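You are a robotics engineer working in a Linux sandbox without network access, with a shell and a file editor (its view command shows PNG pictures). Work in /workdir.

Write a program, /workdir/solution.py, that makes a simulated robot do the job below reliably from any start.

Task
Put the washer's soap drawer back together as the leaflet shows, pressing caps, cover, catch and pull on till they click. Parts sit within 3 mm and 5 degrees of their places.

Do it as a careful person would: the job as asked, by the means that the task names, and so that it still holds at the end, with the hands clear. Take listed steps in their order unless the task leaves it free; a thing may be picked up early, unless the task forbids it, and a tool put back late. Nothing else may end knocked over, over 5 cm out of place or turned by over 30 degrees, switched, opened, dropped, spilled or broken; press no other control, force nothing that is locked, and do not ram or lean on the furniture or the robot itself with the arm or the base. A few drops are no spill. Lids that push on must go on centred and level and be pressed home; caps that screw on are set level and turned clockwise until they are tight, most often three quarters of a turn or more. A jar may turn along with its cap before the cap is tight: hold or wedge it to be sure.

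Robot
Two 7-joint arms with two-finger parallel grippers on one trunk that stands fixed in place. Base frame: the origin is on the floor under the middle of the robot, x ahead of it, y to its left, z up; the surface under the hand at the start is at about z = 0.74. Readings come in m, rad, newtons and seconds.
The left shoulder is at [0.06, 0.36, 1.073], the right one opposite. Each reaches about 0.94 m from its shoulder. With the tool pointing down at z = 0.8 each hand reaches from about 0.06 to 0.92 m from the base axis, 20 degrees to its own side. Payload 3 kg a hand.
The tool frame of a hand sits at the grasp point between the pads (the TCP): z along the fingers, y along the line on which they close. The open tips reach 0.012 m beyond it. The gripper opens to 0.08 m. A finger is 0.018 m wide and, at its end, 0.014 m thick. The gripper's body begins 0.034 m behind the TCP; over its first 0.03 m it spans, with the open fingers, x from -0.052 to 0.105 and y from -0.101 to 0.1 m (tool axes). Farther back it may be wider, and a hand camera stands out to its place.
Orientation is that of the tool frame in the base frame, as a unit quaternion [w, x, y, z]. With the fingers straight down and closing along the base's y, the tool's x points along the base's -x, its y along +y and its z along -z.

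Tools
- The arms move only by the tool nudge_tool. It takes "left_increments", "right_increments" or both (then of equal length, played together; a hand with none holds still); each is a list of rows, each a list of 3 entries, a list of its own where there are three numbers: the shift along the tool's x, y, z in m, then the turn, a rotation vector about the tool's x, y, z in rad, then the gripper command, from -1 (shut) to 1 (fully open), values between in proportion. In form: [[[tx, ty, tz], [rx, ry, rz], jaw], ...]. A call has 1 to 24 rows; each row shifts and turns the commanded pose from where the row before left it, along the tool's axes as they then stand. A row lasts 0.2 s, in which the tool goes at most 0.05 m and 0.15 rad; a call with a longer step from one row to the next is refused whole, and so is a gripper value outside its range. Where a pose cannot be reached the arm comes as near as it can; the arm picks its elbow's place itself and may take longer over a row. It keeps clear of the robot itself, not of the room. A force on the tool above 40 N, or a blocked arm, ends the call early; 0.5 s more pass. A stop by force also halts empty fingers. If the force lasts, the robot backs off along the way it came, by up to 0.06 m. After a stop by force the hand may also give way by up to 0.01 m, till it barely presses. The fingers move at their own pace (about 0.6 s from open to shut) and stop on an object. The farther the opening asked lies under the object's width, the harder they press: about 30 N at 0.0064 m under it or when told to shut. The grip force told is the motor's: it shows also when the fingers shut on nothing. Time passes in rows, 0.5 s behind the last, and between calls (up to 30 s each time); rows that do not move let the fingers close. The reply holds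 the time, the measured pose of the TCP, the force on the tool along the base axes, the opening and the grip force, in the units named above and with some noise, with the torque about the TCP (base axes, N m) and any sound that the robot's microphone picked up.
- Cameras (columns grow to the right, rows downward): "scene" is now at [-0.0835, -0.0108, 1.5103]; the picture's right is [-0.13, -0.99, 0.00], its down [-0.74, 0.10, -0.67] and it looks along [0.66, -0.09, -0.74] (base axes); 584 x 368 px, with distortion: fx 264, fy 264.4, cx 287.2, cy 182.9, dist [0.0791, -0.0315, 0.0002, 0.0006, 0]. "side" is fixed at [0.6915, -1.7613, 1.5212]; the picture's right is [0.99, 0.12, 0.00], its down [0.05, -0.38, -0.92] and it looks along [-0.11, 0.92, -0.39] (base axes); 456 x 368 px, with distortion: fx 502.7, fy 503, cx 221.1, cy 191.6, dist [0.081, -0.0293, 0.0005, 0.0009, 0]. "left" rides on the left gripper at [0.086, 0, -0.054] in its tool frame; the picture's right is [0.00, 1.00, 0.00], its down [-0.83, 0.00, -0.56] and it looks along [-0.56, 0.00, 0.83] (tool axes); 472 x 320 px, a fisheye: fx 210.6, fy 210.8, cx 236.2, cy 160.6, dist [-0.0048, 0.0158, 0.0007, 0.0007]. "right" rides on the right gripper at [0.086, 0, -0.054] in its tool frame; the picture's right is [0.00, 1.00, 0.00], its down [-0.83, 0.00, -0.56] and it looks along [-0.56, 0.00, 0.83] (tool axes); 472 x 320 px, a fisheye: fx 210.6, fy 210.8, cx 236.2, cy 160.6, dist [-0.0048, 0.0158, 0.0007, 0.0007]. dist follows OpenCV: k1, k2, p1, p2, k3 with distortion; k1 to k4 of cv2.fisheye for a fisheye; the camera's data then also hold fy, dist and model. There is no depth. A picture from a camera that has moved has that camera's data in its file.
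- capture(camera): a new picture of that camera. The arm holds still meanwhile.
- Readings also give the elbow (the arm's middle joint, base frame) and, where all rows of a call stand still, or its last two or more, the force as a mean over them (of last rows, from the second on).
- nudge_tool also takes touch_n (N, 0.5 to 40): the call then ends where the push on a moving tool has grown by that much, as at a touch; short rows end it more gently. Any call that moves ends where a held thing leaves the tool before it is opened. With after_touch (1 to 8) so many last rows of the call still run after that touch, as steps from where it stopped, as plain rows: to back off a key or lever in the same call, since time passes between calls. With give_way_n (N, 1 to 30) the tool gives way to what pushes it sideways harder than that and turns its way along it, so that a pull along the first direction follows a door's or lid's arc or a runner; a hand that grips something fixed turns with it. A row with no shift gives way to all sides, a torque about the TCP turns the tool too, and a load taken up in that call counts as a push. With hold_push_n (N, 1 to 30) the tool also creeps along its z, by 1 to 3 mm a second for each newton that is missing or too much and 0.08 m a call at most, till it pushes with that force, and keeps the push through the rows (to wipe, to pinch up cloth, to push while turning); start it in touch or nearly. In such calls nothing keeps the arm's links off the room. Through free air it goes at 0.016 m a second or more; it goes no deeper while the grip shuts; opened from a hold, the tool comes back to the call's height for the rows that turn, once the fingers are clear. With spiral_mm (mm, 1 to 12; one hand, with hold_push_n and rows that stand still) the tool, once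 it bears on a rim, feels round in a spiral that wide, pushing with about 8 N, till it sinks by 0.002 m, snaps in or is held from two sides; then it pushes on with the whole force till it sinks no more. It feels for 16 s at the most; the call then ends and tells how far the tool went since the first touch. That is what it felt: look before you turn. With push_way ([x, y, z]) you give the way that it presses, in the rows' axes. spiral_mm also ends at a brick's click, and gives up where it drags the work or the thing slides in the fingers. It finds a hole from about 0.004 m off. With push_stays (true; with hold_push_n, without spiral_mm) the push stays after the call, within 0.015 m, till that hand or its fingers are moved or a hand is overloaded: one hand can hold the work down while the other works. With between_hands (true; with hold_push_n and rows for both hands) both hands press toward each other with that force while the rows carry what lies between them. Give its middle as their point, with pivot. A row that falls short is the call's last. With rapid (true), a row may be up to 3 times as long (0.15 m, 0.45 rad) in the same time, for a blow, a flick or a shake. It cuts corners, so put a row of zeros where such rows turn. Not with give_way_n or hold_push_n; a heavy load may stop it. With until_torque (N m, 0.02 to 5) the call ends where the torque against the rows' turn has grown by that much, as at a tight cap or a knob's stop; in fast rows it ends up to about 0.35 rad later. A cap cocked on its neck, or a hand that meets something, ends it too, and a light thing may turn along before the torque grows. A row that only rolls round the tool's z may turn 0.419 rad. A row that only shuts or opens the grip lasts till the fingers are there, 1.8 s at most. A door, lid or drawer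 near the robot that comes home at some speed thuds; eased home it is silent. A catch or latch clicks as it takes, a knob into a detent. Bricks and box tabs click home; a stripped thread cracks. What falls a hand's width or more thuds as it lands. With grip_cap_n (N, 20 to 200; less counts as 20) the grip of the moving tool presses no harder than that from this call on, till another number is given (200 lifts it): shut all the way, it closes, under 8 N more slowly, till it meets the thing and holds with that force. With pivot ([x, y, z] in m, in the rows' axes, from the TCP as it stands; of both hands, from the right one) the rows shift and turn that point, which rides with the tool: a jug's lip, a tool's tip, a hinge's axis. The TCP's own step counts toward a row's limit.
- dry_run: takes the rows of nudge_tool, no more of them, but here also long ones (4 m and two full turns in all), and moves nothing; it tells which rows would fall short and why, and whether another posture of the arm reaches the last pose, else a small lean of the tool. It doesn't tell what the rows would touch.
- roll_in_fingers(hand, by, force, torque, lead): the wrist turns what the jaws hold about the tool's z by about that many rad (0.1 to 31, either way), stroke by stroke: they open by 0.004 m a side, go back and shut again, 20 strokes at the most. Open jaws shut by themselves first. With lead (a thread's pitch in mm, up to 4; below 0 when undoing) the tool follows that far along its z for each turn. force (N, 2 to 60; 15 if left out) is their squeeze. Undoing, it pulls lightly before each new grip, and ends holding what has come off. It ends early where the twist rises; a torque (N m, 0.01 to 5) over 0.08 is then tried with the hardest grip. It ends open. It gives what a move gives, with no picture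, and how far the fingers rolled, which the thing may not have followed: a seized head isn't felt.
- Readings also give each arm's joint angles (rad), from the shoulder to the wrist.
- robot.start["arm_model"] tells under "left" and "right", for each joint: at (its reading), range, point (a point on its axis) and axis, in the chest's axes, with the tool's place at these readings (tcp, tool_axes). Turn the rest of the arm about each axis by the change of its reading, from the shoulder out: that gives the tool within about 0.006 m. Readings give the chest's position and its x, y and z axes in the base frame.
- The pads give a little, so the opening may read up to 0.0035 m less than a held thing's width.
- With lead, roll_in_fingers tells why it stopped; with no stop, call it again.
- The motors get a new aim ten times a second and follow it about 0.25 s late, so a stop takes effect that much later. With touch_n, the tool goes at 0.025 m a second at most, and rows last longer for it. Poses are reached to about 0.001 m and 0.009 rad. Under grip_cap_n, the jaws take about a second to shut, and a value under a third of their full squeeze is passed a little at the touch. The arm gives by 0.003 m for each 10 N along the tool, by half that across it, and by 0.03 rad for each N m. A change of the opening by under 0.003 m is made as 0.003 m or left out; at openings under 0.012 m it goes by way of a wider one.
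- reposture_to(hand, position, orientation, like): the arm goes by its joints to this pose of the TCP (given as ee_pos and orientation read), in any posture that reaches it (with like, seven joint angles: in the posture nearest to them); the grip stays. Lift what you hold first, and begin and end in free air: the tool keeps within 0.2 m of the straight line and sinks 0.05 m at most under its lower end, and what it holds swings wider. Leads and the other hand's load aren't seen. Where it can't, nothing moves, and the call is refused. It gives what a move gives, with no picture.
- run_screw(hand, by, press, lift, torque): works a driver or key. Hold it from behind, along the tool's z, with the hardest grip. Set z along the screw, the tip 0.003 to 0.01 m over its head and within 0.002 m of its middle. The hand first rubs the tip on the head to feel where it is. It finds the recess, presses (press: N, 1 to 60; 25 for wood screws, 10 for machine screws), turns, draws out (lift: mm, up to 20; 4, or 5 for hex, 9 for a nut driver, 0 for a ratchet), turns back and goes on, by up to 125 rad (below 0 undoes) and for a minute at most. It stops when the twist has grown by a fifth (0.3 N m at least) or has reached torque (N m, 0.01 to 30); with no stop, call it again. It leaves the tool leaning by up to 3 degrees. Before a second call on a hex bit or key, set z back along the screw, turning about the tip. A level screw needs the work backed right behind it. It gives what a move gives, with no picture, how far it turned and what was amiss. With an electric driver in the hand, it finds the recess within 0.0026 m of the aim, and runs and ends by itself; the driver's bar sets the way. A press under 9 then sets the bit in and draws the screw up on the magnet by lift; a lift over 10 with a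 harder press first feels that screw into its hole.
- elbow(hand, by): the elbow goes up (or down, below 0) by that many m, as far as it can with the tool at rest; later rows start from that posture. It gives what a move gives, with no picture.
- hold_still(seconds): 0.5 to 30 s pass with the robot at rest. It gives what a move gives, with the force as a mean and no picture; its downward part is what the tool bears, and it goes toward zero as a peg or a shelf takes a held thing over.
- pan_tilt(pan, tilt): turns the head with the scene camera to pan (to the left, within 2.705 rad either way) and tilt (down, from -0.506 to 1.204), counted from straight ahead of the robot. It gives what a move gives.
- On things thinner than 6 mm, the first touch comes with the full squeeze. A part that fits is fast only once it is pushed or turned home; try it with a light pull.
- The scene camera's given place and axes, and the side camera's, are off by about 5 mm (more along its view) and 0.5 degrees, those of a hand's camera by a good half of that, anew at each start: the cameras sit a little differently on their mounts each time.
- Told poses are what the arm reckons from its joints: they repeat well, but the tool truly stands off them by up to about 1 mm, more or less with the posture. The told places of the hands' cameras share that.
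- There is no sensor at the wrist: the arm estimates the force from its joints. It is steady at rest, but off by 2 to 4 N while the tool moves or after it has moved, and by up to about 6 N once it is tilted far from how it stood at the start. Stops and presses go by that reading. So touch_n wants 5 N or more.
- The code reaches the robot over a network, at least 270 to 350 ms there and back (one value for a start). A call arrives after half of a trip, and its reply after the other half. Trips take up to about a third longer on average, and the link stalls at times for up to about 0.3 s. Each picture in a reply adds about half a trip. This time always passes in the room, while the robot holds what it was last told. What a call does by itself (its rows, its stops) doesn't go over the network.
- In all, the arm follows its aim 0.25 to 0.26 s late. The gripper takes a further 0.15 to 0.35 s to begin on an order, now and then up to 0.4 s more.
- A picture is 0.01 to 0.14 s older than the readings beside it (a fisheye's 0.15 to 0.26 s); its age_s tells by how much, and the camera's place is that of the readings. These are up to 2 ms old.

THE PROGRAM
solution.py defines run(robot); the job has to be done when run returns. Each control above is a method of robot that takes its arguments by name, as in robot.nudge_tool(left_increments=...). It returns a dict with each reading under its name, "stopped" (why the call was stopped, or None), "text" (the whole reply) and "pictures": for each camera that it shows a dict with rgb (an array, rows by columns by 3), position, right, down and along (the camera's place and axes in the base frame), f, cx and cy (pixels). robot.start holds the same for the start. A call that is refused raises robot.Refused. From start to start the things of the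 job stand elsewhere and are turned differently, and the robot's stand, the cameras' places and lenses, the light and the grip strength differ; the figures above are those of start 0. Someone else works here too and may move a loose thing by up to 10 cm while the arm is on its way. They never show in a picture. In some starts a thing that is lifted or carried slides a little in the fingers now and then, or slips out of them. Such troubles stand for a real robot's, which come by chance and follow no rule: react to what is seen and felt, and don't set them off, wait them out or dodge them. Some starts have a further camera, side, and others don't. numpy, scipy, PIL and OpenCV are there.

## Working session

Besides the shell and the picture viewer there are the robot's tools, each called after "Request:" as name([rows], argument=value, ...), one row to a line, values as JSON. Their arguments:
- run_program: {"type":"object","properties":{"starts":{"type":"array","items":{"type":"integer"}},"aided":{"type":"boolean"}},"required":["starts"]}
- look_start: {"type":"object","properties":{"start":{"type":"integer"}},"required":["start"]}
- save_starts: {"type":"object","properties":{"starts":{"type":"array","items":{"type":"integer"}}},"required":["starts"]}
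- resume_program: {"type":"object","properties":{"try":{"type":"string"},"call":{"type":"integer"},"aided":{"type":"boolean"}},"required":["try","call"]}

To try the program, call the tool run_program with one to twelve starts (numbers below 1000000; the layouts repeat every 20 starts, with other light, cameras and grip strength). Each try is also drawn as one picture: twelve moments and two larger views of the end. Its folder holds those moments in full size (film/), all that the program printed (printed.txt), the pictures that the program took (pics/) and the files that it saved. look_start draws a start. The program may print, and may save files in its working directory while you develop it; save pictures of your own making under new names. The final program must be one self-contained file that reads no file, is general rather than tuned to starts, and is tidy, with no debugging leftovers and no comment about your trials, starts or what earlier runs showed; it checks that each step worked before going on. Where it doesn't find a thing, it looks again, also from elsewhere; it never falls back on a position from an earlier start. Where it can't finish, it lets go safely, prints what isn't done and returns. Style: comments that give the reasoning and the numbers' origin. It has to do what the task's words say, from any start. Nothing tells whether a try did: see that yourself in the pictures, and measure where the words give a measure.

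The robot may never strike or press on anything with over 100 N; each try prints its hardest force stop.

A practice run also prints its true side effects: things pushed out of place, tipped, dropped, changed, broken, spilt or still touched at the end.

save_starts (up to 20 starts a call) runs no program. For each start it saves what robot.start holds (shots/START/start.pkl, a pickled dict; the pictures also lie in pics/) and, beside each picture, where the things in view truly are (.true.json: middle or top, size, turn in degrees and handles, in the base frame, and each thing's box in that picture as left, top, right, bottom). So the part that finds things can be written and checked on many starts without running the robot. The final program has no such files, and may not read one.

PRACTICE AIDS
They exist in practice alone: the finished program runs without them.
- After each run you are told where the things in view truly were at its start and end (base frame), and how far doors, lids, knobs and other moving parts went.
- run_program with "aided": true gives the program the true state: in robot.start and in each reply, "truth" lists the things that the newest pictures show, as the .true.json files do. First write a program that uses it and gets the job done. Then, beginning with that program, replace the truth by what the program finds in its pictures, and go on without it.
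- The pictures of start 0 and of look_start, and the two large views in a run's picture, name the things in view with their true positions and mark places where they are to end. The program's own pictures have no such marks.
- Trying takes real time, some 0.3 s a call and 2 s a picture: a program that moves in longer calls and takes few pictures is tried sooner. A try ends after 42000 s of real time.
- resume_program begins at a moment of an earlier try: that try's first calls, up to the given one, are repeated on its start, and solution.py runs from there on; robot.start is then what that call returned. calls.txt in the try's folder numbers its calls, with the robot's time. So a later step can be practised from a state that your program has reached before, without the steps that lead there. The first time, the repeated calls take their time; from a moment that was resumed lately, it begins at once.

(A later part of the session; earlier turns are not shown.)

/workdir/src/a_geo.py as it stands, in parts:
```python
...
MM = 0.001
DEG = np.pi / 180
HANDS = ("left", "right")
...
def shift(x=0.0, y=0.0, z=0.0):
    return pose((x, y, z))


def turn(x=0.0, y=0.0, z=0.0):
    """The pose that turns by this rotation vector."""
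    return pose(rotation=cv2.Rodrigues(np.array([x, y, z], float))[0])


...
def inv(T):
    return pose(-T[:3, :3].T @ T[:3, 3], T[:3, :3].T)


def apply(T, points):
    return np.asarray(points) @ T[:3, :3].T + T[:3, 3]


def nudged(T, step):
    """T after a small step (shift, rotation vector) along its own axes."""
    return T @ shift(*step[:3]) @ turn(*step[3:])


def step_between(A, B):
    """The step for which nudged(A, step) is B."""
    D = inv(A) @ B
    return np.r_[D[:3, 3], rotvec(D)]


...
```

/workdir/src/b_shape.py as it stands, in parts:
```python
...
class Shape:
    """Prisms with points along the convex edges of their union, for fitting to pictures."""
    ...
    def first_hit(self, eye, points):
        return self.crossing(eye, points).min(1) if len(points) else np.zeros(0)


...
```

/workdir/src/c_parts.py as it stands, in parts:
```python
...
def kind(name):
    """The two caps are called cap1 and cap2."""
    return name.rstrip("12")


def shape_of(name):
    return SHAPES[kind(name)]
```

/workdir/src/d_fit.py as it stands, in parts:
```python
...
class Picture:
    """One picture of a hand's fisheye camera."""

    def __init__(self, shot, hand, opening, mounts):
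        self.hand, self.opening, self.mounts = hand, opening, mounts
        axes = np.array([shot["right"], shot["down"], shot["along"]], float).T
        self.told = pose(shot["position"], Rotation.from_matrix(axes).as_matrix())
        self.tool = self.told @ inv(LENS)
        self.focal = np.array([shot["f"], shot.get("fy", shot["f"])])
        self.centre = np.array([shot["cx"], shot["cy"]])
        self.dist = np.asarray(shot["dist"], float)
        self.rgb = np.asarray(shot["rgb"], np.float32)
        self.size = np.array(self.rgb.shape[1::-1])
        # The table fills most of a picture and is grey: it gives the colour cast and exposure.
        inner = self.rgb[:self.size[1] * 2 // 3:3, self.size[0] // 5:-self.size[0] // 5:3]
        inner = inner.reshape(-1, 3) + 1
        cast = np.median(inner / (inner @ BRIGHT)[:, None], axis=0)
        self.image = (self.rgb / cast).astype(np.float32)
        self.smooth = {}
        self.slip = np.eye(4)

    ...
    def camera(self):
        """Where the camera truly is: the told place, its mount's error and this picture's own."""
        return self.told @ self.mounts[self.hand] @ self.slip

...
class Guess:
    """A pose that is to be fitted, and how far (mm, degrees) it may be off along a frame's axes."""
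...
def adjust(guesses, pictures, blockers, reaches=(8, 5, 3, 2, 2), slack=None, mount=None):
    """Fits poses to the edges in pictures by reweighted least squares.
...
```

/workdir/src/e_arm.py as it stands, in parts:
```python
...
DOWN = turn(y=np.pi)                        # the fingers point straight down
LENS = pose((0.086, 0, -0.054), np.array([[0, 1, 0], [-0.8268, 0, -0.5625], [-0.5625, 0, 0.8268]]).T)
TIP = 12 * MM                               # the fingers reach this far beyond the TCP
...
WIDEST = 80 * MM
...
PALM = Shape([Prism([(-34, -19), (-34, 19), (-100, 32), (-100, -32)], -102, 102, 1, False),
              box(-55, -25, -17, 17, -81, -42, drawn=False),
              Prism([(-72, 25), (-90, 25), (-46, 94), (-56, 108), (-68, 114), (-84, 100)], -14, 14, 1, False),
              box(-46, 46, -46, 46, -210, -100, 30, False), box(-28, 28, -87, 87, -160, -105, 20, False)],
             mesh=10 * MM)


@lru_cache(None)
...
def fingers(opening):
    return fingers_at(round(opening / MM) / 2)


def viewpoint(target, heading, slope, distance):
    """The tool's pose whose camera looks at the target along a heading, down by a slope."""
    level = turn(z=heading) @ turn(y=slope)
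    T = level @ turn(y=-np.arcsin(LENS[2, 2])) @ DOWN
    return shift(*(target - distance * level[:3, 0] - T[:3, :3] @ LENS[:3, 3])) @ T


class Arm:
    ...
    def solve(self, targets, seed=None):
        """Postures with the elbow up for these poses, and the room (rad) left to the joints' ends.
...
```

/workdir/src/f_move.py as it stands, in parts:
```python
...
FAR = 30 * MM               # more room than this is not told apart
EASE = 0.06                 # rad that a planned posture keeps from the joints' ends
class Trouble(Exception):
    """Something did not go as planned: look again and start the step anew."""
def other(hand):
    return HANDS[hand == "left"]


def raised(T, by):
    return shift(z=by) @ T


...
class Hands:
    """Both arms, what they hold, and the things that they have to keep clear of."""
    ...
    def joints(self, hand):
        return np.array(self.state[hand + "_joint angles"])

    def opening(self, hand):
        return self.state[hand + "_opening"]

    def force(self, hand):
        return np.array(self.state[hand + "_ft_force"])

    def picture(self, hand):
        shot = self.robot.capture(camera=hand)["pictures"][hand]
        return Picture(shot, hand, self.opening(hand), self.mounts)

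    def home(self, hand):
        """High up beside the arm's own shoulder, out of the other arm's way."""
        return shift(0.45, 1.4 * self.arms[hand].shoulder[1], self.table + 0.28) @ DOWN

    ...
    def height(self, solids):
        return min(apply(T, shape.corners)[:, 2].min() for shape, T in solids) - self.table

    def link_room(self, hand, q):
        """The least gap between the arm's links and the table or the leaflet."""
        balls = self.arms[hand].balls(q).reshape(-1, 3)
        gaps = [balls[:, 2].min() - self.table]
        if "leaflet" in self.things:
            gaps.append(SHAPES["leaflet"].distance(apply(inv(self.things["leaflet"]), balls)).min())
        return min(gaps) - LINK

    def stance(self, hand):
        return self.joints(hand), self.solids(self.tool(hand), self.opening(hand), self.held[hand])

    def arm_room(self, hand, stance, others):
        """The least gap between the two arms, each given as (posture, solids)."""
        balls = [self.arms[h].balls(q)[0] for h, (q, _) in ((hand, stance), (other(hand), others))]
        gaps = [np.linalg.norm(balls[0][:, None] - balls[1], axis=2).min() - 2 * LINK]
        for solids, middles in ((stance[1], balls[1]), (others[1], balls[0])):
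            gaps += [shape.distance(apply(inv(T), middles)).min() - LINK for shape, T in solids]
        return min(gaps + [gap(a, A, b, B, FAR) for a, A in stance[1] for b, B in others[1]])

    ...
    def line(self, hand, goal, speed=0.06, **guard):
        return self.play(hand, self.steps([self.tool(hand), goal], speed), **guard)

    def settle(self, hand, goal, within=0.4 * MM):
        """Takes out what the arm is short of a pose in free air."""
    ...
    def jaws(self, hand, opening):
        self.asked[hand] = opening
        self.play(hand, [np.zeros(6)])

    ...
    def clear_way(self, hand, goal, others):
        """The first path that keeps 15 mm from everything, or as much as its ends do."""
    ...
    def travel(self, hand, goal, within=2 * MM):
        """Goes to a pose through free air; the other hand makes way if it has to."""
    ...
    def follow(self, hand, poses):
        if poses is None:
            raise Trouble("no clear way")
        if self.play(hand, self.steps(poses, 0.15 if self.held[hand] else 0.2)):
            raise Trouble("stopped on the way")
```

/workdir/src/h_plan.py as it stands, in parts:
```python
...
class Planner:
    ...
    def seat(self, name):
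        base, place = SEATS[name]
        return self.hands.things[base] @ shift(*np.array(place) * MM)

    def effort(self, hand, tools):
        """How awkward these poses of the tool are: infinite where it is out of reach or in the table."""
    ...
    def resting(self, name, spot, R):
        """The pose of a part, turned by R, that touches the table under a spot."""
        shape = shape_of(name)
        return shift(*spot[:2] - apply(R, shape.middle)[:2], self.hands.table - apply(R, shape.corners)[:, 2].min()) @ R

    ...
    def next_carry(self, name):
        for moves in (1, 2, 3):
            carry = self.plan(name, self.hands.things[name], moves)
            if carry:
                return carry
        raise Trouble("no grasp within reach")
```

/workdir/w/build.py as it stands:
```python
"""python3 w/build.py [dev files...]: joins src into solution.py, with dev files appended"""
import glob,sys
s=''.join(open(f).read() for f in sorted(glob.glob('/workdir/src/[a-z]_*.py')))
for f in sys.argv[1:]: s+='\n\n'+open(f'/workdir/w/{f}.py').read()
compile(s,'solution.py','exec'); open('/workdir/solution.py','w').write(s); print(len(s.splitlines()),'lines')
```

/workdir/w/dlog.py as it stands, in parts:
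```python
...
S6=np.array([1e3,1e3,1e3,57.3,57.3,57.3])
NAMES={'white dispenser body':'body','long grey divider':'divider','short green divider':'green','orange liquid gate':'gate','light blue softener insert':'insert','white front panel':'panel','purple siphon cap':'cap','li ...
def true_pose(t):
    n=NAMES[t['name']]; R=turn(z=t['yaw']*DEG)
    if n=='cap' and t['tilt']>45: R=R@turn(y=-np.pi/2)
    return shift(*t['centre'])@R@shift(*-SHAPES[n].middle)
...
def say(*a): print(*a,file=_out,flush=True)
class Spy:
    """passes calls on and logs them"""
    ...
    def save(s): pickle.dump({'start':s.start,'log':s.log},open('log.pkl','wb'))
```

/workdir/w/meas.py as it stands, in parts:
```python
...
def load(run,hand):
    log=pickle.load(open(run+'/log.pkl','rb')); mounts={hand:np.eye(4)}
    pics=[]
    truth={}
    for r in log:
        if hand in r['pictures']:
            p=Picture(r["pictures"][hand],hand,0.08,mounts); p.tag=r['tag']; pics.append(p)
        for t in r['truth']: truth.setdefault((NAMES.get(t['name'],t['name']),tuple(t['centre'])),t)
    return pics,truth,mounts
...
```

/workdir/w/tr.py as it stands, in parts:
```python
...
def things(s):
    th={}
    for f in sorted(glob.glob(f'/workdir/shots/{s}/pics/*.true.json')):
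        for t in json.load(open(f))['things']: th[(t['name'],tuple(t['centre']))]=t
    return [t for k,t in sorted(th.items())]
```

```bash
cd /workdir; python3 - <<'E'
s=open('src/f_move.py').read()
s=s.replace('''        return Picture(shot, hand, self.opening(hand), self.mounts)
''','''        picture = Picture(shot, hand, self.mounts)
        picture.hands = [(CHIN, picture.tool), (fingers(self.opening(hand)), picture.tool),
                         *self.solids(self.tool(other(hand)), self.opening(other(hand)))]
        return picture
''')
open('src/f_move.py','w').write(s)
s=open('src/d_fit.py').read()
s=s.replace("def __init__(self, shot, hand, opening, mounts):","def __init__(self, shot, hand, mounts):").replace("self.hand, self.opening, self.mounts = hand, opening, mounts","self.hand, self.mounts = hand, mounts\n        self.hands = []             # (shape, pose) of what the robot itself hides")
open('src/d_fit.py','w').write(s)
s=open('src/e_arm.py').read()
s=s.replace('''             mesh=10 * MM)
''','''             mesh=10 * MM)
CHIN = Shape(PALM.prisms[:1], mesh=10 * MM)        # what a hand's own camera sees of it
''')
open('src/e_arm.py','w').write(s)
E
sed -i 's/,hand,0.08,mounts)/,hand,mounts)/' w/meas.py
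cat > src/i_look.py <<'E'


# ----------------------------------------------------------------------------
# Looking: where the things are, and how a part lies in the fingers.
# ----------------------------------------------------------------------------

STANDING = (15, 15, 0.7, 0.3, 0.3, 10)      # how far a pose may be off, in mm and degrees
LEANING = (15, 15, 4, 3, 3, 10)             # the thin plates lean in the rack
IN_HAND = (4, 0.5, 4, 0.7, 6, 0.7)          # between the pads a part slides and swings, no more


class Eyes:
    def __init__(self, hands):
        self.hands, self.things = hands, hands.things
        self.fitted = {}                    # poses in the body's frame of the parts that are in it

    def note(self, name, T):
        self.things[name] = T
        if name == "body":
            self.things.update({part: T @ place for part, place in self.fitted.items()})

    def guess(self, name, T=None):
        T = self.things[name] if T is None else T
        return Guess(name, T, LEANING if name in ("divider", "green", "gate") else STANDING)

    def fit(self, guesses, pictures, **how):
        names = [guess.name for guess in guesses]
        around = [(shape_of(name), T) for name, T in self.things.items() if name not in names]
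        adjust(guesses, pictures, [around + picture.hands for picture in pictures], **how)

    def visible(self, eye, points, but):
        """The share of these points that neither a thing nor the working hand hides from an eye."""
        seen = np.ones(len(points), bool)
        for shape, T in but:
            seen &= shape.first_hit(apply(inv(T), eye), apply(inv(T), points)) > 0.99
        return seen.mean()

    def go_to_view(self, hand, name, T, heading, slopes, distance, beside=False, either=True):
        """Brings a camera to look at a part, as near to that heading (or its opposite) as is clear."""
        hands, shape = self.hands, shape_of(name)
        target, points = apply(T, shape.middle), apply(T, shape.wire[::max(1, len(shape.wire) // 60)])
        others = hands.stance(other(hand)) if beside else None
        screens = [(shape_of(n), B) for n, B in self.things.items() if n != name] + (others[1][:2] if beside else [])
        options = [(off, slope, far) for off in np.arange(-180, 180, 15) * DEG for slope in slopes
                   for far in (distance, distance + 0.06)]
        tools = np.array([viewpoint(target, heading + off, slope * DEG, far) for off, slope, far in options])
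        postures, rooms = hands.arms[hand].solve(tools)
        costs = [(2 * abs(np.sin(off)) if either else abs(off)) + 0.02 * abs(slope - slopes[0]) + 6 * far
                 + 0.15 * abs(q[6] - hands.joints(hand)[6]) + 2 * max(0, 0.3 - room)
                 + 3 * (1 - self.visible((tool @ LENS)[:3, 3], points, screens)) if room > EASE else np.inf
                 for (off, slope, far), tool, q, room in zip(options, tools, postures, rooms)]
        for i in np.argsort(costs)[:np.isfinite(costs).sum()]:
            solids = hands.solids(tools[i], hands.opening(hand))
            if min(hands.room(solids), hands.height(solids), hands.link_room(hand, postures[i])) < 25 * MM:
                continue
            if not beside:
                hands.travel(hand, tools[i], 10 * MM)
                return True
            if hands.arm_room(hand, (postures[i], solids), others) >= FAR:
                poses = hands.clear_way(hand, tools[i], others)
                if poses:
                    hands.follow(hand, poses)
                    return True
        return False

    def calibrate(self, hand):
        """Finds how a camera sits on its hand: from three sides, the body must be in one place."""
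        hands, body = self.hands, self.things["body"]
        out = body[:3, 3] - hands.arms[hand].shoulder
        pictures = []
        for side, slopes in ((-80, (60, 45)), (0, (85, 70, 55)), (80, (60, 45))):
            if self.go_to_view(hand, "body", body, np.arctan2(out[1], out[0]) + side * DEG, slopes, 0.2, either=False):
                pictures.append(hands.picture(hand))
        guess = Guess("body", body, (15, 15, 2, 0.1, 0.1, 10))
        self.fit([guess], pictures, reaches=(8, 8, 5, 5, 3, 3, 2, 2), mount=hand)
        self.note("body", guess.T)
        return guess
E
cat > src/j_job.py <<'E'


# ----------------------------------------------------------------------------
# The job.
# ----------------------------------------------------------------------------

PRESSED = ("cap", "cover", "catch", "pull")


class Job:
    def __init__(self, robot):
        self.hands = Hands(robot)
        self.things = self.hands.things
        self.eyes, self.planner = Eyes(self.hands), Planner(self.hands)

    def lower(self, hand, by, touch=6, speed=0.025):
        """Goes straight down till the hand has gone that far or meets something."""
        return self.hands.line(hand, raised(self.hands.tool(hand), -by), speed, touch_n=touch)

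    def lift(self, hand, by, speed=0.06):
        if self.hands.line(hand, raised(self.hands.tool(hand), by), speed):
            raise Trouble("something held the hand down")

    def pick(self, name, carry):
        hands, eyes, hand = self.hands, self.eyes, carry.hand
        T = carry.start
        tool = T @ carry.grasp
        hands.asked[hand] = WIDEST
        pictures = []
        across = np.arctan2(tool[1, 1], tool[0, 1])
        if eyes.go_to_view(hand, name, T, across, (50, 65), 0.13 + 0.3 * np.ptp(shape_of(name).corners, axis=0).max()):
            pictures.append(hands.picture(hand))
        guess = eyes.guess(name, T)
        eyes.fit([guess], pictures)
        top = apply(T, shape_of(name).corners)[:, 2].max() - hands.table
        above = top + 15 * MM - hands.height([(fingers(WIDEST), tool)])
        hands.travel(hand, raised(guess.T @ carry.grasp, above))
        pictures.append(hands.picture(hand))
        eyes.fit([guess], pictures, reaches=(5, 3, 2, 2))
        self.things[name] = guess.T
        tool = guess.T @ carry.grasp
        hands.jaws(hand, carry.opening)
        hands.settle(hand, raised(tool, above), 1 * MM)
        if self.lower(hand, above):
            self.lift(hand, above)
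            raise Trouble("the fingers met something")
        hands.settle(hand, tool, 0.6 * MM)
        grasp = inv(guess.T) @ hands.tool(hand)
        hands.jaws(hand, 0)
        if not -4 * MM < hands.opening(hand) - carry.width < 2 * MM:
            hands.jaws(hand, carry.opening)
            self.lift(hand, above)
            raise Trouble("the grasp missed")
        # The pads centre the part between them and square it up.
        off = step_between(carry.grasp, grasp) * [1, 0, 1, 0, 1, 0]
        hands.held[hand] = name, nudged(carry.grasp, off)
        del self.things[name]
        self.lift(hand, 0.03)

    def release(self, hand, carry, T):
        hands = self.hands
        name = hands.held[hand][0]
        hands.jaws(hand, max(carry.width + 6 * MM, 13 * MM))
        hands.held[hand], self.things[name] = None, T
        self.lift(hand, 0.04)

    def put_down(self, name, carry):
        hands, hand = self.hands, carry.hand
        hands.travel(hand, raised(carry.end @ hands.held[hand][1], 15 * MM), 1 * MM)
        self.lower(hand, 12 * MM)
        self.lower(hand, 6 * MM, touch=5, speed=0.005)
        T = carry.end
        if T[2, 2] > 0.9:
            T = self.planner.resting(name, T[:3, 3], turn(z=np.arctan2(-T[0, 1], T[1, 1])))
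        self.release(hand, carry, T)

    def align(self, name, carry):
        """Holds a part just over its seat, going by two cameras that see both it and the body."""
        hands, eyes, hand = self.hands, self.eyes, carry.hand
        place = inv(self.things["body"]) @ carry.end
        wait = raised(place, HOVER - place[2, 3])
        hands.travel(hand, self.things["body"] @ wait @ hands.held[hand][1], 1 * MM)
        tool = hands.tool(hand)
        hands.asked[other(hand)] = WIDEST
        watched = eyes.go_to_view(other(hand), name, self.things["body"] @ wait, np.arctan2(tool[1, 1], tool[0, 1]),
                                  (30, 40, 22), 0.2, beside=True)
        for _ in range(4):
            pictures = [hands.picture(h) for h in (hand, other(hand))[:1 + watched]]
            tool = pictures[0].tool
            part = Guess(name, tool @ inv(hands.held[hand][1]), IN_HAND, tool)
            body = eyes.guess("body")
            eyes.fit([part, body], pictures, slack=(0.2, 2))
            eyes.note("body", body.T)
            hands.held[hand] = name, inv(part.T) @ tool
            miss = np.abs(apply(part.T, part.shape.corners) - apply(body.T @ wait, part.shape.corners))[:, :2].max()
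            if miss < 0.4 * MM:
                break
            hands.line(hand, hands.tool(hand) @ inv(tool) @ body.T @ wait @ hands.held[hand][1])
        return place, (inv(body.T) @ part.T)[2, 3] - place[2, 3]

    def insert(self, name, carry):
        hands, hand = self.hands, carry.hand
        place, depth = self.align(name, carry)
        z = hands.tool(hand)[2, 3]
        if name != "pull":
            self.lower(hand, depth + 6 * MM, touch=8, speed=0.015)
            if kind(name) in PRESSED:
                self.lower(hand, 15 * MM, touch=25, speed=0.01)
        self.eyes.fitted[name] = inv(self.things["body"]) @ self.planner.seat(name)
        self.release(hand, carry, self.planner.seat(name))

    def press(self, name):
        hands = self.hands
        T = self.things[name]
        top = T @ shift(3 * MM * (name == "pull"), 0, shape_of(name).hi[2] + TIP)
        tools = np.array([top @ turn(z=yaw * DEG) @ DOWN for yaw in (0, 180, 90, 270)])
        options = [(e, hand, i) for hand in HANDS for i, e in enumerate(self.planner.effort(hand, tools))
                   if np.isfinite(e) and hands.room(hands.solids(tools[i], 0), but=[name]) > 1 * MM]
        _, hand, i = min(options)
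        hands.asked[hand] = 0
        hands.travel(hand, raised(tools[i], 20 * MM), 1 * MM)
        self.lower(hand, 30 * MM, touch=28, speed=0.01)
        self.lift(hand, 0.04)

    def step(self, name):
        for _ in range(4):
            carry = self.planner.next_carry(name)
            self.pick(name, carry)
            if carry.final:
                self.insert(name, carry)
                if kind(name) in PRESSED:
                    self.press(name)
                return
            self.put_down(name, carry)
E
cat > w/dtrace.py <<'E'
def _wrap(cls,name,after):
    f=getattr(cls,name)
    def g(self,*a,**k):
        r=f(self,*a,**k); after(self,r,*a,**k); return r
    setattr(cls,name,g)
_fits=[]
def _after_fit(self,r,guesses,pictures,**how):
    spy=self.hands.robot
    for g in guesses:
        say(f'  [{spy.n}] fit',g.name,'moved',step_between(g.prior,g.T)*S6,'sup',g.support,g.count.astype(int))
    names=[g.name for g in guesses]
    _fits.append(dict(n=spy.n,guesses=[(g.name,g.prior,g.T,g.root) for g in guesses],pics=[(p.n,p.hand,p.camera.copy(),p.tool) for p in pictures],things=dict(self.things),mounts=dict(self.hands.mounts),how=how))
_wrap(Eyes,'fit',_after_fit)
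def _after_pic(self,r,hand): r.n=self.robot.n
_wrap(Hands,'picture',_after_pic)
def _after_lower(self,r,hand,by,touch=6,speed=0):
    h=self.hands; held=h.held[hand]; T=h.tool(hand)
    P=inv(self.things['body'])@(T@inv(held[1]) if held else T@shift(z=TIP))
    say(f'  [{h.robot.n}] lower {by*1e3:.1f} touch {touch} ->',r,'at',P[:3,3]*1e3,'F',h.force(hand),'open',h.opening(hand))
_wrap(Job,'lower',_after_lower)
def _after_jaws(self,r,hand,o): say(f'  [{self.robot.n}] jaws {o*1e3:.0f} ->',self.opening(hand),self.state[hand+'_grasp_force'],self.force(hand))
_wrap(Hands,'jaws',_after_jaws)
def _after_plan(self,c,name):
    lean=lambda T:round(np.arcsin((T@c.grasp)[2,0])/DEG)
    say(f'[{self.hands.robot.n}] {name}: {c.hand} pitch {lean(c.start)}>{lean(c.end)} final {c.final} open {c.opening*1e3:.0f} t={time.time()-T0:.0f}')
_wrap(Planner,'next_carry',_after_plan)
T0=time.time()
E
cat > w/x_aided.py <<'E'
def truths(spy,job,names=None):
    caps=0
    for t in spy.truth:
        n=NAMES.get(t['name'])
        if n is None: continue
        T=true_pose(t)
        if n=='cap':
            n=next((c for c in('cap1','cap2') if c in job.things and np.linalg.norm(job.things[c][:3,3]-T[:3,3])<0.02),None) or next((c for c in('cap1','cap2') if c not in job.things),None)
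        if n and n not in job.things: job.things[n]=T
def run(robot):
    spy=Spy(robot); job=Job(spy); h=job.hands
    try:
        truths(spy,job)
        h.things.setdefault('leaflet',shift(0.95,h.things['body'][1,3]*.7,0.74)@turn(z=-np.pi/2))
        for hand in HANDS:
            job.eyes.calibrate(hand); truths(spy,job); say('mount',step_between(np.eye(4),h.mounts[hand])*S6,job.things['body'][2,3])
        for name in SEATS:
            job.step(name)
            hand=HANDS[0]
        for hand in HANDS:
            h.asked[hand]=WIDEST
            B=job.things['body']
            job.eyes.go_to_view(hand,'body',B,np.arctan2(B[1,0],B[0,0])+np.pi/2,(45,),0.22); h.picture(hand)
            h.travel(hand,h.home(hand))
        say('done',time.time()-T0)
    except Exception: say(traceback.format_exc())
    spy.log.append({'fits':_fits}); spy.save()
E
python3 w/build.py dlog dtrace x_aided
```

```text
1242 lines
```

Request:
run_program(starts=[4,19], aided=true)

```text
start 4: the program ran to its end; ended at 239 s after 136 calls; force stops 0; side effects: sd siphon0 is still touched; picture: runs/010_start4/film.png
truly, at the start (base frame, m): white dispenser body middle [0.615, 0.001, 0.766], turned -26.0 degrees; long grey divider middle [0.68, 0.152, 0.763], turned -5.0 degrees; short green divider middle [0.627, 0.399, 0.772], turned 10.0 degrees; orange liquid gate middle [0.649, 0.281, 0.776], turned 10.0 degrees; light blue softener insert middle [0.674, -0.275, 0.761], turned -103.0 degrees; white front panel middle [0.696, -0.464, 0.775], turned 157.0 degrees; purple siphon cap middle [0.83, 0.225, 0.749], turned 30.0 degrees; purple siphon cap middle [0.789, 0.072, 0.749], turned 73.0 degrees; light blue softener cover middle [0.845, -0.277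, 0.753], turned 159.0 degrees; red release catch middle [0.76, -0.191, 0.751], turned -169.0 degrees; silver drawer pull middle [0.549, -0.189, 0.75], turned -28.0 degrees; wooden drying rack middle [0.672, 0.346, 0.751], turned -80.0 degrees
truly, at the end (base frame, m): white dispenser body middle [0.615, 0.002, 0.766], turned -26.0 degrees; long grey divider middle [0.61, 0.003, 0.767], turned -26.0 degrees; short green divider middle [0.651, 0.018, 0.77], turned -26.0 degrees; orange liquid gate middle [0.57, -0.011, 0.774], turned -25.0 degrees; light blue softener insert middle [0.585, 0.05, 0.765], turned -25.0 degrees; purple siphon cap middle [0.829, 0.225, 0.779], turned -15.0 degrees; purple siphon cap middle [0.789, 0.072, 0.749], turned 73.0 degrees; light blue softener cover middle [0.845, -0.277, 0.753], turned 159.0 degrees; red release catch middle [0.76, -0.191, 0.751], turned -169.0 degrees; silver drawer pull middle [0.549, -0.189, 0.75], turned -28.0 degrees; wooden drying rack middle [0.673, 0.347, 0.751], turned -80.0 degrees; leaflet middle [0.995, 0.018, 0.873], turned -86.0 degrees; dish brush middle [1.055, 0.5, 0.76], turned -100.0 degrees

start 19: the program ran to its end; ended at 336 s after 189 calls; force stops 0; side effects: sd siphon1 is still touched; picture: runs/010_start19/film.png
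truly, at the start (base frame, m): white dispenser body middle [0.52, 0.016, 0.766], turned 50.0 degrees; long grey divider middle [0.723, 0.469, 0.763], turned -39.0 degrees; short green divider middle [0.508, 0.358, 0.772], turned 3.0 degrees; orange liquid gate middle [0.514, 0.238, 0.776], turned 3.0 degrees; light blue softener insert middle [0.602, -0.308, 0.761], turned 109.0 degrees; white front panel middle [0.64, -0.438, 0.775], turned -87.0 degrees; purple siphon cap middle [0.763, 0.084, 0.749], turned -117.0 degrees; purple siphon cap middle [0.787, -0.113, 0.749], turned 37.0 degrees; light blue softener cover middle [0.732, -0.3, 0.753], turned 61.0 degrees; red release catch middle [0.775, -0.177, 0.751], turned -95.0 degrees; silver drawer pull middle [0.752, 0.145, 0.75], turned 88.0 degrees; wooden drying rack middle [0.546, 0.3, 0.751], turned -87.0 degrees; leaflet middle [0.948, -0.031, 0.873], turned -97.0 degrees
truly, at the end (base frame, m): white dispenser body middle [0.522, 0.015, 0.766], turned 51.0 degrees; long grey divider middle [0.52, 0.012, 0.767], turned 51.0 degrees; short green divider middle [0.516, 0.054, 0.77], turned 51.0 degrees; orange liquid gate middle [0.524, -0.031, 0.774], turned 50.0 degrees; light blue softener insert middle [0.469, -0.003, 0.765], turned 51.0 degrees; white front panel middle [0.64, -0.438, 0.775], turned -87.0 degrees; purple siphon cap middle [0.451, -0.024, 0.769], turned -39.0 degrees; purple siphon cap middle [0.788, -0.114, 0.779], turned -55.0 degrees; light blue softener cover middle [0.732, -0.3, 0.753], turned 61.0 degrees; red release catch middle [0.775, -0.177, 0.751], turned -95.0 degrees; silver drawer pull middle [0.752, 0.145, 0.75], turned 88.0 degrees; leaflet middle [0.948, -0.031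, 0.873], turned -97.0 degrees; wooden drying rack middle [0.546, 0.3, 0.751], turned -87.0 degrees; nail brush middle [1.005, -0.43, 0.757], turned -65.0 degrees
```

```bash
cd /workdir; cat runs/010_start4/out.txt
```

```text
  [8] fit body moved [ 0.21  0.72  0.04  0.02 -0.03  0.16] sup [0.82 0.76 0.8 ] [1171  921 1178]
mount [-2.22 -0.24  0.43 -0.43 -0.21  0.14] 0.7400437182187014
  [15] fit body moved [-1.29  0.39  0.64 -0.06  0.04  0.28] sup [0.78 0.81 0.82] [ 832  825 1177]
mount [-0.59 -0.76  4.28 -0.19  0.17 -0.03] 0.7406785799252458
[15] divider: left pitch 0>0 final True open 28 t=28
  [17] fit divider moved [ 0.09  0.54 -0.8   0.28 -0.16  0.31] sup [0.67] [432]
  [19] fit divider moved [-0.35  0.39 -0.48  0.05  0.31 -0.18] sup [0.67 0.59] [433 381]
  [20] jaws 28 -> 0.0275 0.1 [-1.8  0.6  0.9]
  [23] lower 31.5 touch 6 -> False at [ -1.14 163.97  28.92] F [-0.9 -0.2  0.8] open 0.0275
  [27] jaws 0 -> 0.0035 25.3 [-0.1 -0.1 -0.1]
  [33] fit divider moved [ 0.47 -0.27 -0.48 -0.76 -1.14 -0.3 ] sup [0.58 0.62] [256 260]
  [33] fit body moved [ 1.38 -0.37 -1.02  0.19 -0.16 -0.37] sup [0.78 0.8 ] [528 887]
  [36] fit divider moved [ 0.2  -0.1   0.06 -0.16 -0.42 -0.06] sup [0.59 0.56] [255 254]
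  [36] fit body moved [-0.1   0.31  0.19  0.16  0.03  0.06] sup [0.78 0.8 ] [522 889]
  [39] fit divider moved [-0.24  0.07 -0.14  0.12  0.37  0.01] sup [0.6  0.53] [256 244]
  [39] fit body moved [-0.01 -0.35 -0.06 -0.05 -0.02 -0.03] sup [0.77 0.8 ] [523 893]
  [42] fit divider moved [-0.19  0.14 -0.16  0.14  0.31  0.06] sup [0.59 0.54] [255 248]
  [42] fit body moved [ 0.04 -0.17  0.07 -0.14 -0.02  0.01] sup [0.78 0.8 ] [524 889]
  [44] left joints allow a turn about the tool's z of: [4.363, -2.443] | stopped in row 21 (left hand): the force on the tool changed by as much as was asked; the commanded pose now lies on the row's line, as far along as the tool got
  [44] lower 60.7 touch 8 -> True at [-0.45  0.19  2.94] F [-0.5 -0.4  0. ] open 0.0035
  [45] jaws 13 -> 0.0135 0.1 [ 1.4 -0.2 -0.6]
[46] green: left pitch 0>0 final True open 28 t=81
  [48] fit green moved [ 0.24  0.01  0.4   0.09 -0.94  0.16] sup [0.86] [190]
  [50] fit green moved [ 0.38 -0.06 -0.09 -0.14 -0.21 -0.28] sup [0.86 0.65] [192 161]
  [51] jaws 28 -> 0.0274 0.0 [-2.2 -0.5 -0.7]
  [53] lower 31.5 touch 6 -> False at [-158.67  363.02   40.56] F [-0.4  0.4  1.4] open 0.0274
  [54] jaws 0 -> 0.0034 24.8 [-0.7  0.4  1.4]
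  [60] fit green moved [-0.01  0.68 -3.95  0.46  0.27 -0.21] sup [0.76 0.81] [158  82]
  [60] fit body moved [-0.28 -0.08 -0.06 -0.09  0.04  0.4 ] sup [0.78 0.78] [1155 1101]
  [63] fit green moved [-0.03  0.05 -0.31  0.12  0.07  0.  ] sup [0.78 0.76] [161  78]
  [63] fit body moved [ 0.03  0.44 -0.03 -0.   -0.12  0.05] sup [0.78 0.78] [1165 1099]
  [66] fit green moved [ 0.04  0.05  0.16  0.55 -0.03 -0.  ] sup [0.79 0.79] [160  87]
  [66] fit body moved [ 0.05 -0.32  0.16 -0.05  0.05 -0.05] sup [0.78 0.78] [1166 1098]
  [69] fit green moved [ 0.    0.22  0.17 -0.13 -0.01  0.05] sup [0.78 0.75] [158  86]
  [69] fit body moved [-0.07 -0.03  0.03  0.03  0.02 -0.02] sup [0.77 0.77] [1162 1103]
  [71] left joints allow a turn about the tool's z of: [2.618, -3.84] | stopped in row 21 (left hand): the force on the tool changed by as much as was asked; the commanded pose now lies on the row's line, as far along as the tool got
  [71] lower 60.2 touch 8 -> True at [31.17 30.87  4.02] F [-0.3  0.7 -0.6] open 0.0035
  [72] jaws 13 -> 0.0135 0.0 [-0.3  0.5 -1. ]
[73] gate: left pitch 0>0 final True open 28 t=133
  [75] fit gate moved [-0.83 -0.62 -0.59  0.61  0.71  0.17] sup [0.94] [188]
  [77] fit gate moved [-0.2  -0.21 -0.51  1.07  0.25 -1.11] sup [0.92 0.85] [188 150]
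  [78] jaws 28 -> 0.0277 0.1 [ 0.9 -1.2  1. ]
  [80] lower 31.5 touch 6 -> False at [-84.58 266.69  49.11] F [ 0.1 -0.2  0.4] open 0.0277
  [84] jaws 0 -> 0.0036 24.7 [ 0.1  0.2 -1.8]
  [89] fit gate moved [ 0.05 -0.31 -0.4  -2.52  0.11 -0.45] sup [0.84 0.84] [158  97]
  [89] fit body moved [ 1.2   0.22 -0.17 -0.09  0.01 -0.11] sup [0.76 0.76] [886 968]
  [92] fit gate moved [ 0.03 -0.03 -0.11 -0.11  0.   -0.02] sup [0.81 0.86] [170  97]
  [92] fit body moved [-0.05 -0.34 -0.1   0.05  0.07  0.01] sup [0.78 0.75] [894 977]
  [95] fit gate moved [ 0.03  0.24  0.2   0.03 -0.03  0.11] sup [0.82 0.89] [172 101]
  [95] fit body moved [-0.01 -0.03  0.12 -0.03 -0.07 -0.05] sup [0.79 0.75] [894 964]
  [98] fit gate moved [ 0.02 -0.28 -0.15 -0.03 -0.01  0.02] sup [0.81 0.89] [172  94]
  [98] fit body moved [-0.05  0.06 -0.07  0.02  0.03  0.06] sup [0.8  0.76] [895 965]
  [100] left joints allow a turn about the tool's z of: [2.793, -2.094] | stopped in row 20 (left hand): the force on the tool changed by as much as was asked; the commanded pose now lies on the row's line, as far along as the tool got
  [100] lower 60.5 touch 8 -> True at [-31.5  -31.01   4.4 ] F [-1.3 -2.1  0.6] open 0.0036
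  [101] jaws 13 -> 0.0136 0.1 [-1.2 -1.8  0.6]
[102] insert: right pitch 0>0 final True open 27 t=181
  [104] fit insert moved [-1.62  0.17 -0.67  0.11  0.24  0.1 ] sup [0.76] [660]
  [106] fit insert moved [-1.41 -0.28 -0.25 -0.33  0.13  0.12] sup [0.75 0.71] [664 766]
  [107] jaws 27 -> 0.0273 0.0 [0.9 0.  0.4]
  [109] lower 37.0 touch 6 -> False at [ 179.64 -242.1    19.41] F [0.6 0.2 0.1] open 0.0273
  [113] jaws 0 -> 0.004 25.0 [0.8 0.6 0.2]
  [120] fit insert moved [-0.03  0.12  1.11 -0.21 -0.15  0.02] sup [0.61 0.59] [706 556]
  [120] fit body moved [-2.16  0.72  0.87  0.04  0.07  0.02] sup [0.75 0.74] [604 748]
  [123] fit insert moved [-0.05 -0.03  0.13  0.03 -0.09 -0.08] sup [0.62 0.6 ] [706 544]
  [123] fit body moved [ 0.08 -0.43  0.1  -0.05 -0.08 -0.04] sup [0.77 0.74] [602 750]
  [124] right joints allow a turn about the tool's z of: [2.967, -3.665] | stopped in row 21 (right hand): the force on the tool changed by as much as was asked; the commanded pose now lies on the row's line, as far along as the tool got
  [124] lower 61.2 touch 8 -> True at [-41.35  31.13   4.15] F [ 0.7 -0.5  1.4] open 0.004
  [125] jaws 13 -> 0.013 0.1 [ 0.6 -0.6  0. ]
[126] cap1: left pitch -30>55 final False open 42 t=235
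  [128] fit cap1 moved [-0.81 -0.06 -0.13 -0.28  0.01 -0.01] sup [0.91] [81]
  [130] fit cap1 moved [-0.15  0.61 -0.53  0.22  0.09 -0.  ] sup [0.89 0.68] [ 82 110]
  [131] jaws 42 -> 0.0415 0.1 [1.  0.7 1.6]
  [133] lower 28.9 touch 6 -> False at [ 98.91 289.69   6.85] F [-1.2  0.   2.2] open 0.0415
  [135] jaws 0 -> 0.017 25.4 [-0.9  2.2  0.3]
Traceback (most recent call last):
  File "solution.py", line 1233, in run
    job.step(name)
    ~~~~~~~~^^^^^^
  File "solution.py", line 1154, in step
    self.put_down(name, carry)
    ~~~~~~~~~~~~~^^^^^^^^^^^^^
  File "solution.py", line 1089, in put_down
    hands.travel(hand, raised(carry.end @ hands.held[hand][1], 15 * MM), 1 * MM)
    ~~~~~~~~~~~~^^^^^^^^^^^^^^^^^^^^^^^^^^^^^^^^^^^^^^^^^^^^^^^^^^^^^^^^^^^^^^^^
  File "solution.py", line 762, in travel
    self.follow(other(hand), self.clear_way(other(hand), self.home(other(hand)), self.stance(hand)))
    ~~~~~~~~~~~^^^^^^^^^^^^^^^^^^^^^^^^^^^^^^^^^^^^^^^^^^^^^^^^^^^^^^^^^^^^^^^^^^^^^^^^^^^^^^^^^^^^^
  File "solution.py", line 769, in follow
    raise Trouble("no clear way")
<run_path>.Trouble: no clear way
```

```bash
cd /workdir; grep -v "fit body" runs/010_start19/out.txt | cut -c1-170 | grep -v "joints allow" | awk '!/ fit /||NR%1==0' | tail -62; python3 - <<'E'
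import pickle
L=pickle.load(open('runs/010_start19/log.pkl','rb'))['log']
for e in L[:-1]:
    if e['call']=='nudge_tool' and 'touch_n' in e['kw'] and e['kw']['touch_n']>20: print(e['n'],e['out']['text'][-700:],[k for k in e['out']][-5:])
E
```

```text
  [87] fit gate moved [ 0.08 -0.07  0.11 -0.58 -0.02 -0.02] sup [0.84 0.84] [214  96]
  [90] fit gate moved [-0.01  0.19 -0.08  0.5   0.08  0.06] sup [0.84 0.87] [215  95]
  [93] fit gate moved [-0.   -0.06 -0.1   0.31  0.03  0.01] sup [0.84 0.86] [212  89]
  [95] lower 60.1 touch 8 -> True at [-30.36 -34.19   3.72] F [-0.2  1.2  1.7] open 0.0036
  [96] jaws 13 -> 0.0137 0.0 [-0.1  1.1  1.1]
[97] insert: right pitch 0>0 final True open 27 t=175
  [99] fit insert moved [-0.02 -0.38 -1.83 -0.19 -0.42 -0.66] sup [0.74] [653]
  [101] fit insert moved [-0.7  -0.23 -1.24  0.15 -0.25 -0.54] sup [0.72 0.72] [657 766]
  [102] jaws 27 -> 0.0266 0.0 [-3.  -0.4 -0.4]
  [104] lower 37.0 touch 6 -> False at [-183.29 -253.19   19.38] F [-1.2  0.1  0.1] open 0.0266
  [108] jaws 0 -> 0.004 26.6 [-1.3  0.9  0.5]
  [113] fit insert moved [-0.09  0.25  0.9   0.24 -0.38 -0.11] sup [0.61] [709]
  [115] fit insert moved [-0.06  0.06 -0.09  0.   -0.04  0.02] sup [0.61] [708]
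  [117] fit insert moved [-0.02 -0.   -0.03 -0.   -0.01  0.02] sup [0.61] [709]
  [119] fit insert moved [-0.    0.03  0.04  0.03  0.01  0.  ] sup [0.61] [709]
  [121] lower 60.1 touch 8 -> True at [-41.53  30.64   5.07] F [-2.6 -0.4  0.2] open 0.004
  [122] jaws 13 -> 0.013 0.1 [-0.7 -0.2 -0.3]
[123] cap1: left pitch -30>55 final False open 42 t=227
  [125] fit cap1 moved [ 0.7  -0.94 -0.11  0.61 -0.    0.01] sup [0.88] [101]
  [127] fit cap1 moved [-0.36  0.31 -0.24  1.08  0.14  0.02] sup [0.85 0.56] [ 99 108]
  [128] jaws 42 -> 0.0419 0.2 [0.3 1.4 1.3]
  [130] lower 28.9 touch 6 -> False at [ 215.79 -140.72    8.46] F [-0.6  0.4  0.9] open 0.0419
  [134] jaws 0 -> 0.0171 27.2 [0.2 1.5 0.9]
  [139] lower 12.0 touch 6 -> False at [-255.04  -53.21    8.25] F [ 3.4 -1.6  2.5] open 0.0171
  [140] lower 6.0 touch 5 -> True at [-255.16  -52.72    5.53] F [ 2.7 -2.6  1.7] open 0.0171
  [141] jaws 24 -> 0.0241 0.1 [ 2.6 -2.6  1.3]
[142] cap1: left pitch 0>0 final True open 42 t=262
  [144] fit cap1 moved [-0.3  -1.93 -1.66  0.12  0.07 -4.7 ] sup [0.8] [123]
  [146] fit cap1 moved [-0.12  0.36 -0.31  0.15 -0.07  0.59] sup [0.75 0.72] [125 137]
  [147] jaws 42 -> 0.0416 0.0 [-0.3  0.3  1.3]
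  [149] lower 30.5 touch 6 -> False at [-255.11  -52.76   15.  ] F [ 0.8  0.2 -0.3] open 0.0416
  [153] jaws 0 -> 0.0175 26.9 [ 1.3 -0.2  0.3]
  [160] fit cap1 moved [ 1.18  0.36 -0.56 -0.25  0.96  0.02] sup [0.5  0.48] [121  48]
  [163] fit cap1 moved [-0.14 -0.    0.27 -0.27 -0.11 -0.02] sup [0.49 0.47] [121  51]
  [166] fit cap1 moved [ 0.14  0.06 -0.14 -0.07  0.12 -0.04] sup [0.5  0.38] [124  48]
  [167] lower 53.5 touch 8 -> True at [-71.52  30.64  15.75] F [ 0.4 -0.2  0.9] open 0.0175
  [168] lower 15.0 touch 25 -> True at [-70.75  29.73  13.33] F [-0.7 -0.3  2.7] open 0.0173
  [169] jaws 24 -> 0.0243 0.0 [0.2 0.3 0.5]
  [174] lower 30.0 touch 28 -> True at [-70.38  30.12  42.46] F [ 1.1 -0.9  3.1] open 0.0
[175] cap2: right pitch -30>55 final False open 42 t=335
  [178] fit cap2 moved [-1.11 -0.53  0.04 -0.35 -0.   -0.01] sup [0.88] [101]
  [180] fit cap2 moved [-0.81 -0.43 -0.08  0.76 -0.02 -0.01] sup [0.87 0.63] [104 104]
  [181] jaws 42 -> 0.0419 0.1 [-2.2 -0.2  0.1]
  [185] lower 28.9 touch 6 -> False at [  68.71 -286.18    4.73] F [-1.8 -0.4 -0.5] open 0.0419
  [188] jaws 0 -> 0.0171 26.9 [-2.7  0.6  1.8]
Traceback (most recent call last):
  File "solution.py", line 1233, in run
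    job.step(name)
    ~~~~~~~~^^^^^^
  File "solution.py", line 1154, in step
    self.put_down(name, carry)
    ~~~~~~~~~~~~~^^^^^^^^^^^^^
  File "solution.py", line 1089, in put_down
    hands.travel(hand, raised(carry.end @ hands.held[hand][1], 15 * MM), 1 * MM)
    ~~~~~~~~~~~~^^^^^^^^^^^^^^^^^^^^^^^^^^^^^^^^^^^^^^^^^^^^^^^^^^^^^^^^^^^^^^^^
  File "solution.py", line 762, in travel
    self.follow(other(hand), self.clear_way(other(hand), self.home(other(hand)), self.stance(hand)))
    ~~~~~~~~~~~^^^^^^^^^^^^^^^^^^^^^^^^^^^^^^^^^^^^^^^^^^^^^^^^^^^^^^^^^^^^^^^^^^^^^^^^^^^^^^^^^^^^^
  File "solution.py", line 769, in follow
    raise Trouble("no clear way")
<run_path>.Trouble: no clear way

168 1.2739]
right_ee_pos: [0.4647, -0.1638, 0.9082]
right_orientation: [-0.195, 0.709, -0.642, -0.216]
right_ft_force: [-1.7, -0.4, -2.0]
right_moment: [-0.06, -0.04, -0.2]
right_opening: 0.0799
right_grasp_force: 0.1
right_joint angles: [1.005, 0.009, -0.675, 2.569, 1.019, 0.696, -2.19]
right_elbow: [0.139, -0.331, 1.3878]
left joints allow a turn about the tool's z of: [1.222, -5.76]
chest position: [-0.0001, -0.0001, 1.073]
chest axes: [[1.0, 0.0, 0.0001], [0.0, 1.0, 0.0], [-0.0001, 0.0, 1.0]]
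head pan, tilt: [0.052, 0.86]
heard: snap
stopped in row 7 (left hand): the force on the tool changed by as much as was asked; the commanded pose now lies on the row's line, as far along as the tool got ['head pan, tilt', 'heard', 'stopped in row 7 (left hand)', 'truth', 'pictures']
174 , 0.2919, 1.2919]
right_ee_pos: [0.4647, -0.1637, 0.9082]
right_orientation: [-0.196, 0.709, -0.642, -0.216]
right_ft_force: [-2.5, 0.3, -1.4]
right_moment: [-0.14, -0.17, -0.15]
right_opening: 0.0799
right_grasp_force: 0.0
right_joint angles: [1.004, 0.009, -0.674, 2.569, 1.019, 0.696, -2.19]
right_elbow: [0.139, -0.331, 1.3878]
left joints allow a turn about the tool's z of: [2.967, -4.189]
chest position: [-0.0001, -0.0001, 1.073]
chest axes: [[1.0, 0.0, 0.0001], [0.0, 1.0, 0.0], [-0.0001, 0.0, 1.0]]
head pan, tilt: [0.052, 0.86]
stopped in row 15 (left hand): the force on the tool changed by as much as was asked; the commanded pose now lies on the row's line, as far along as the tool got ['chest axes', 'head pan, tilt', 'stopped in row 15 (left hand)', 'truth', 'pictures']
```

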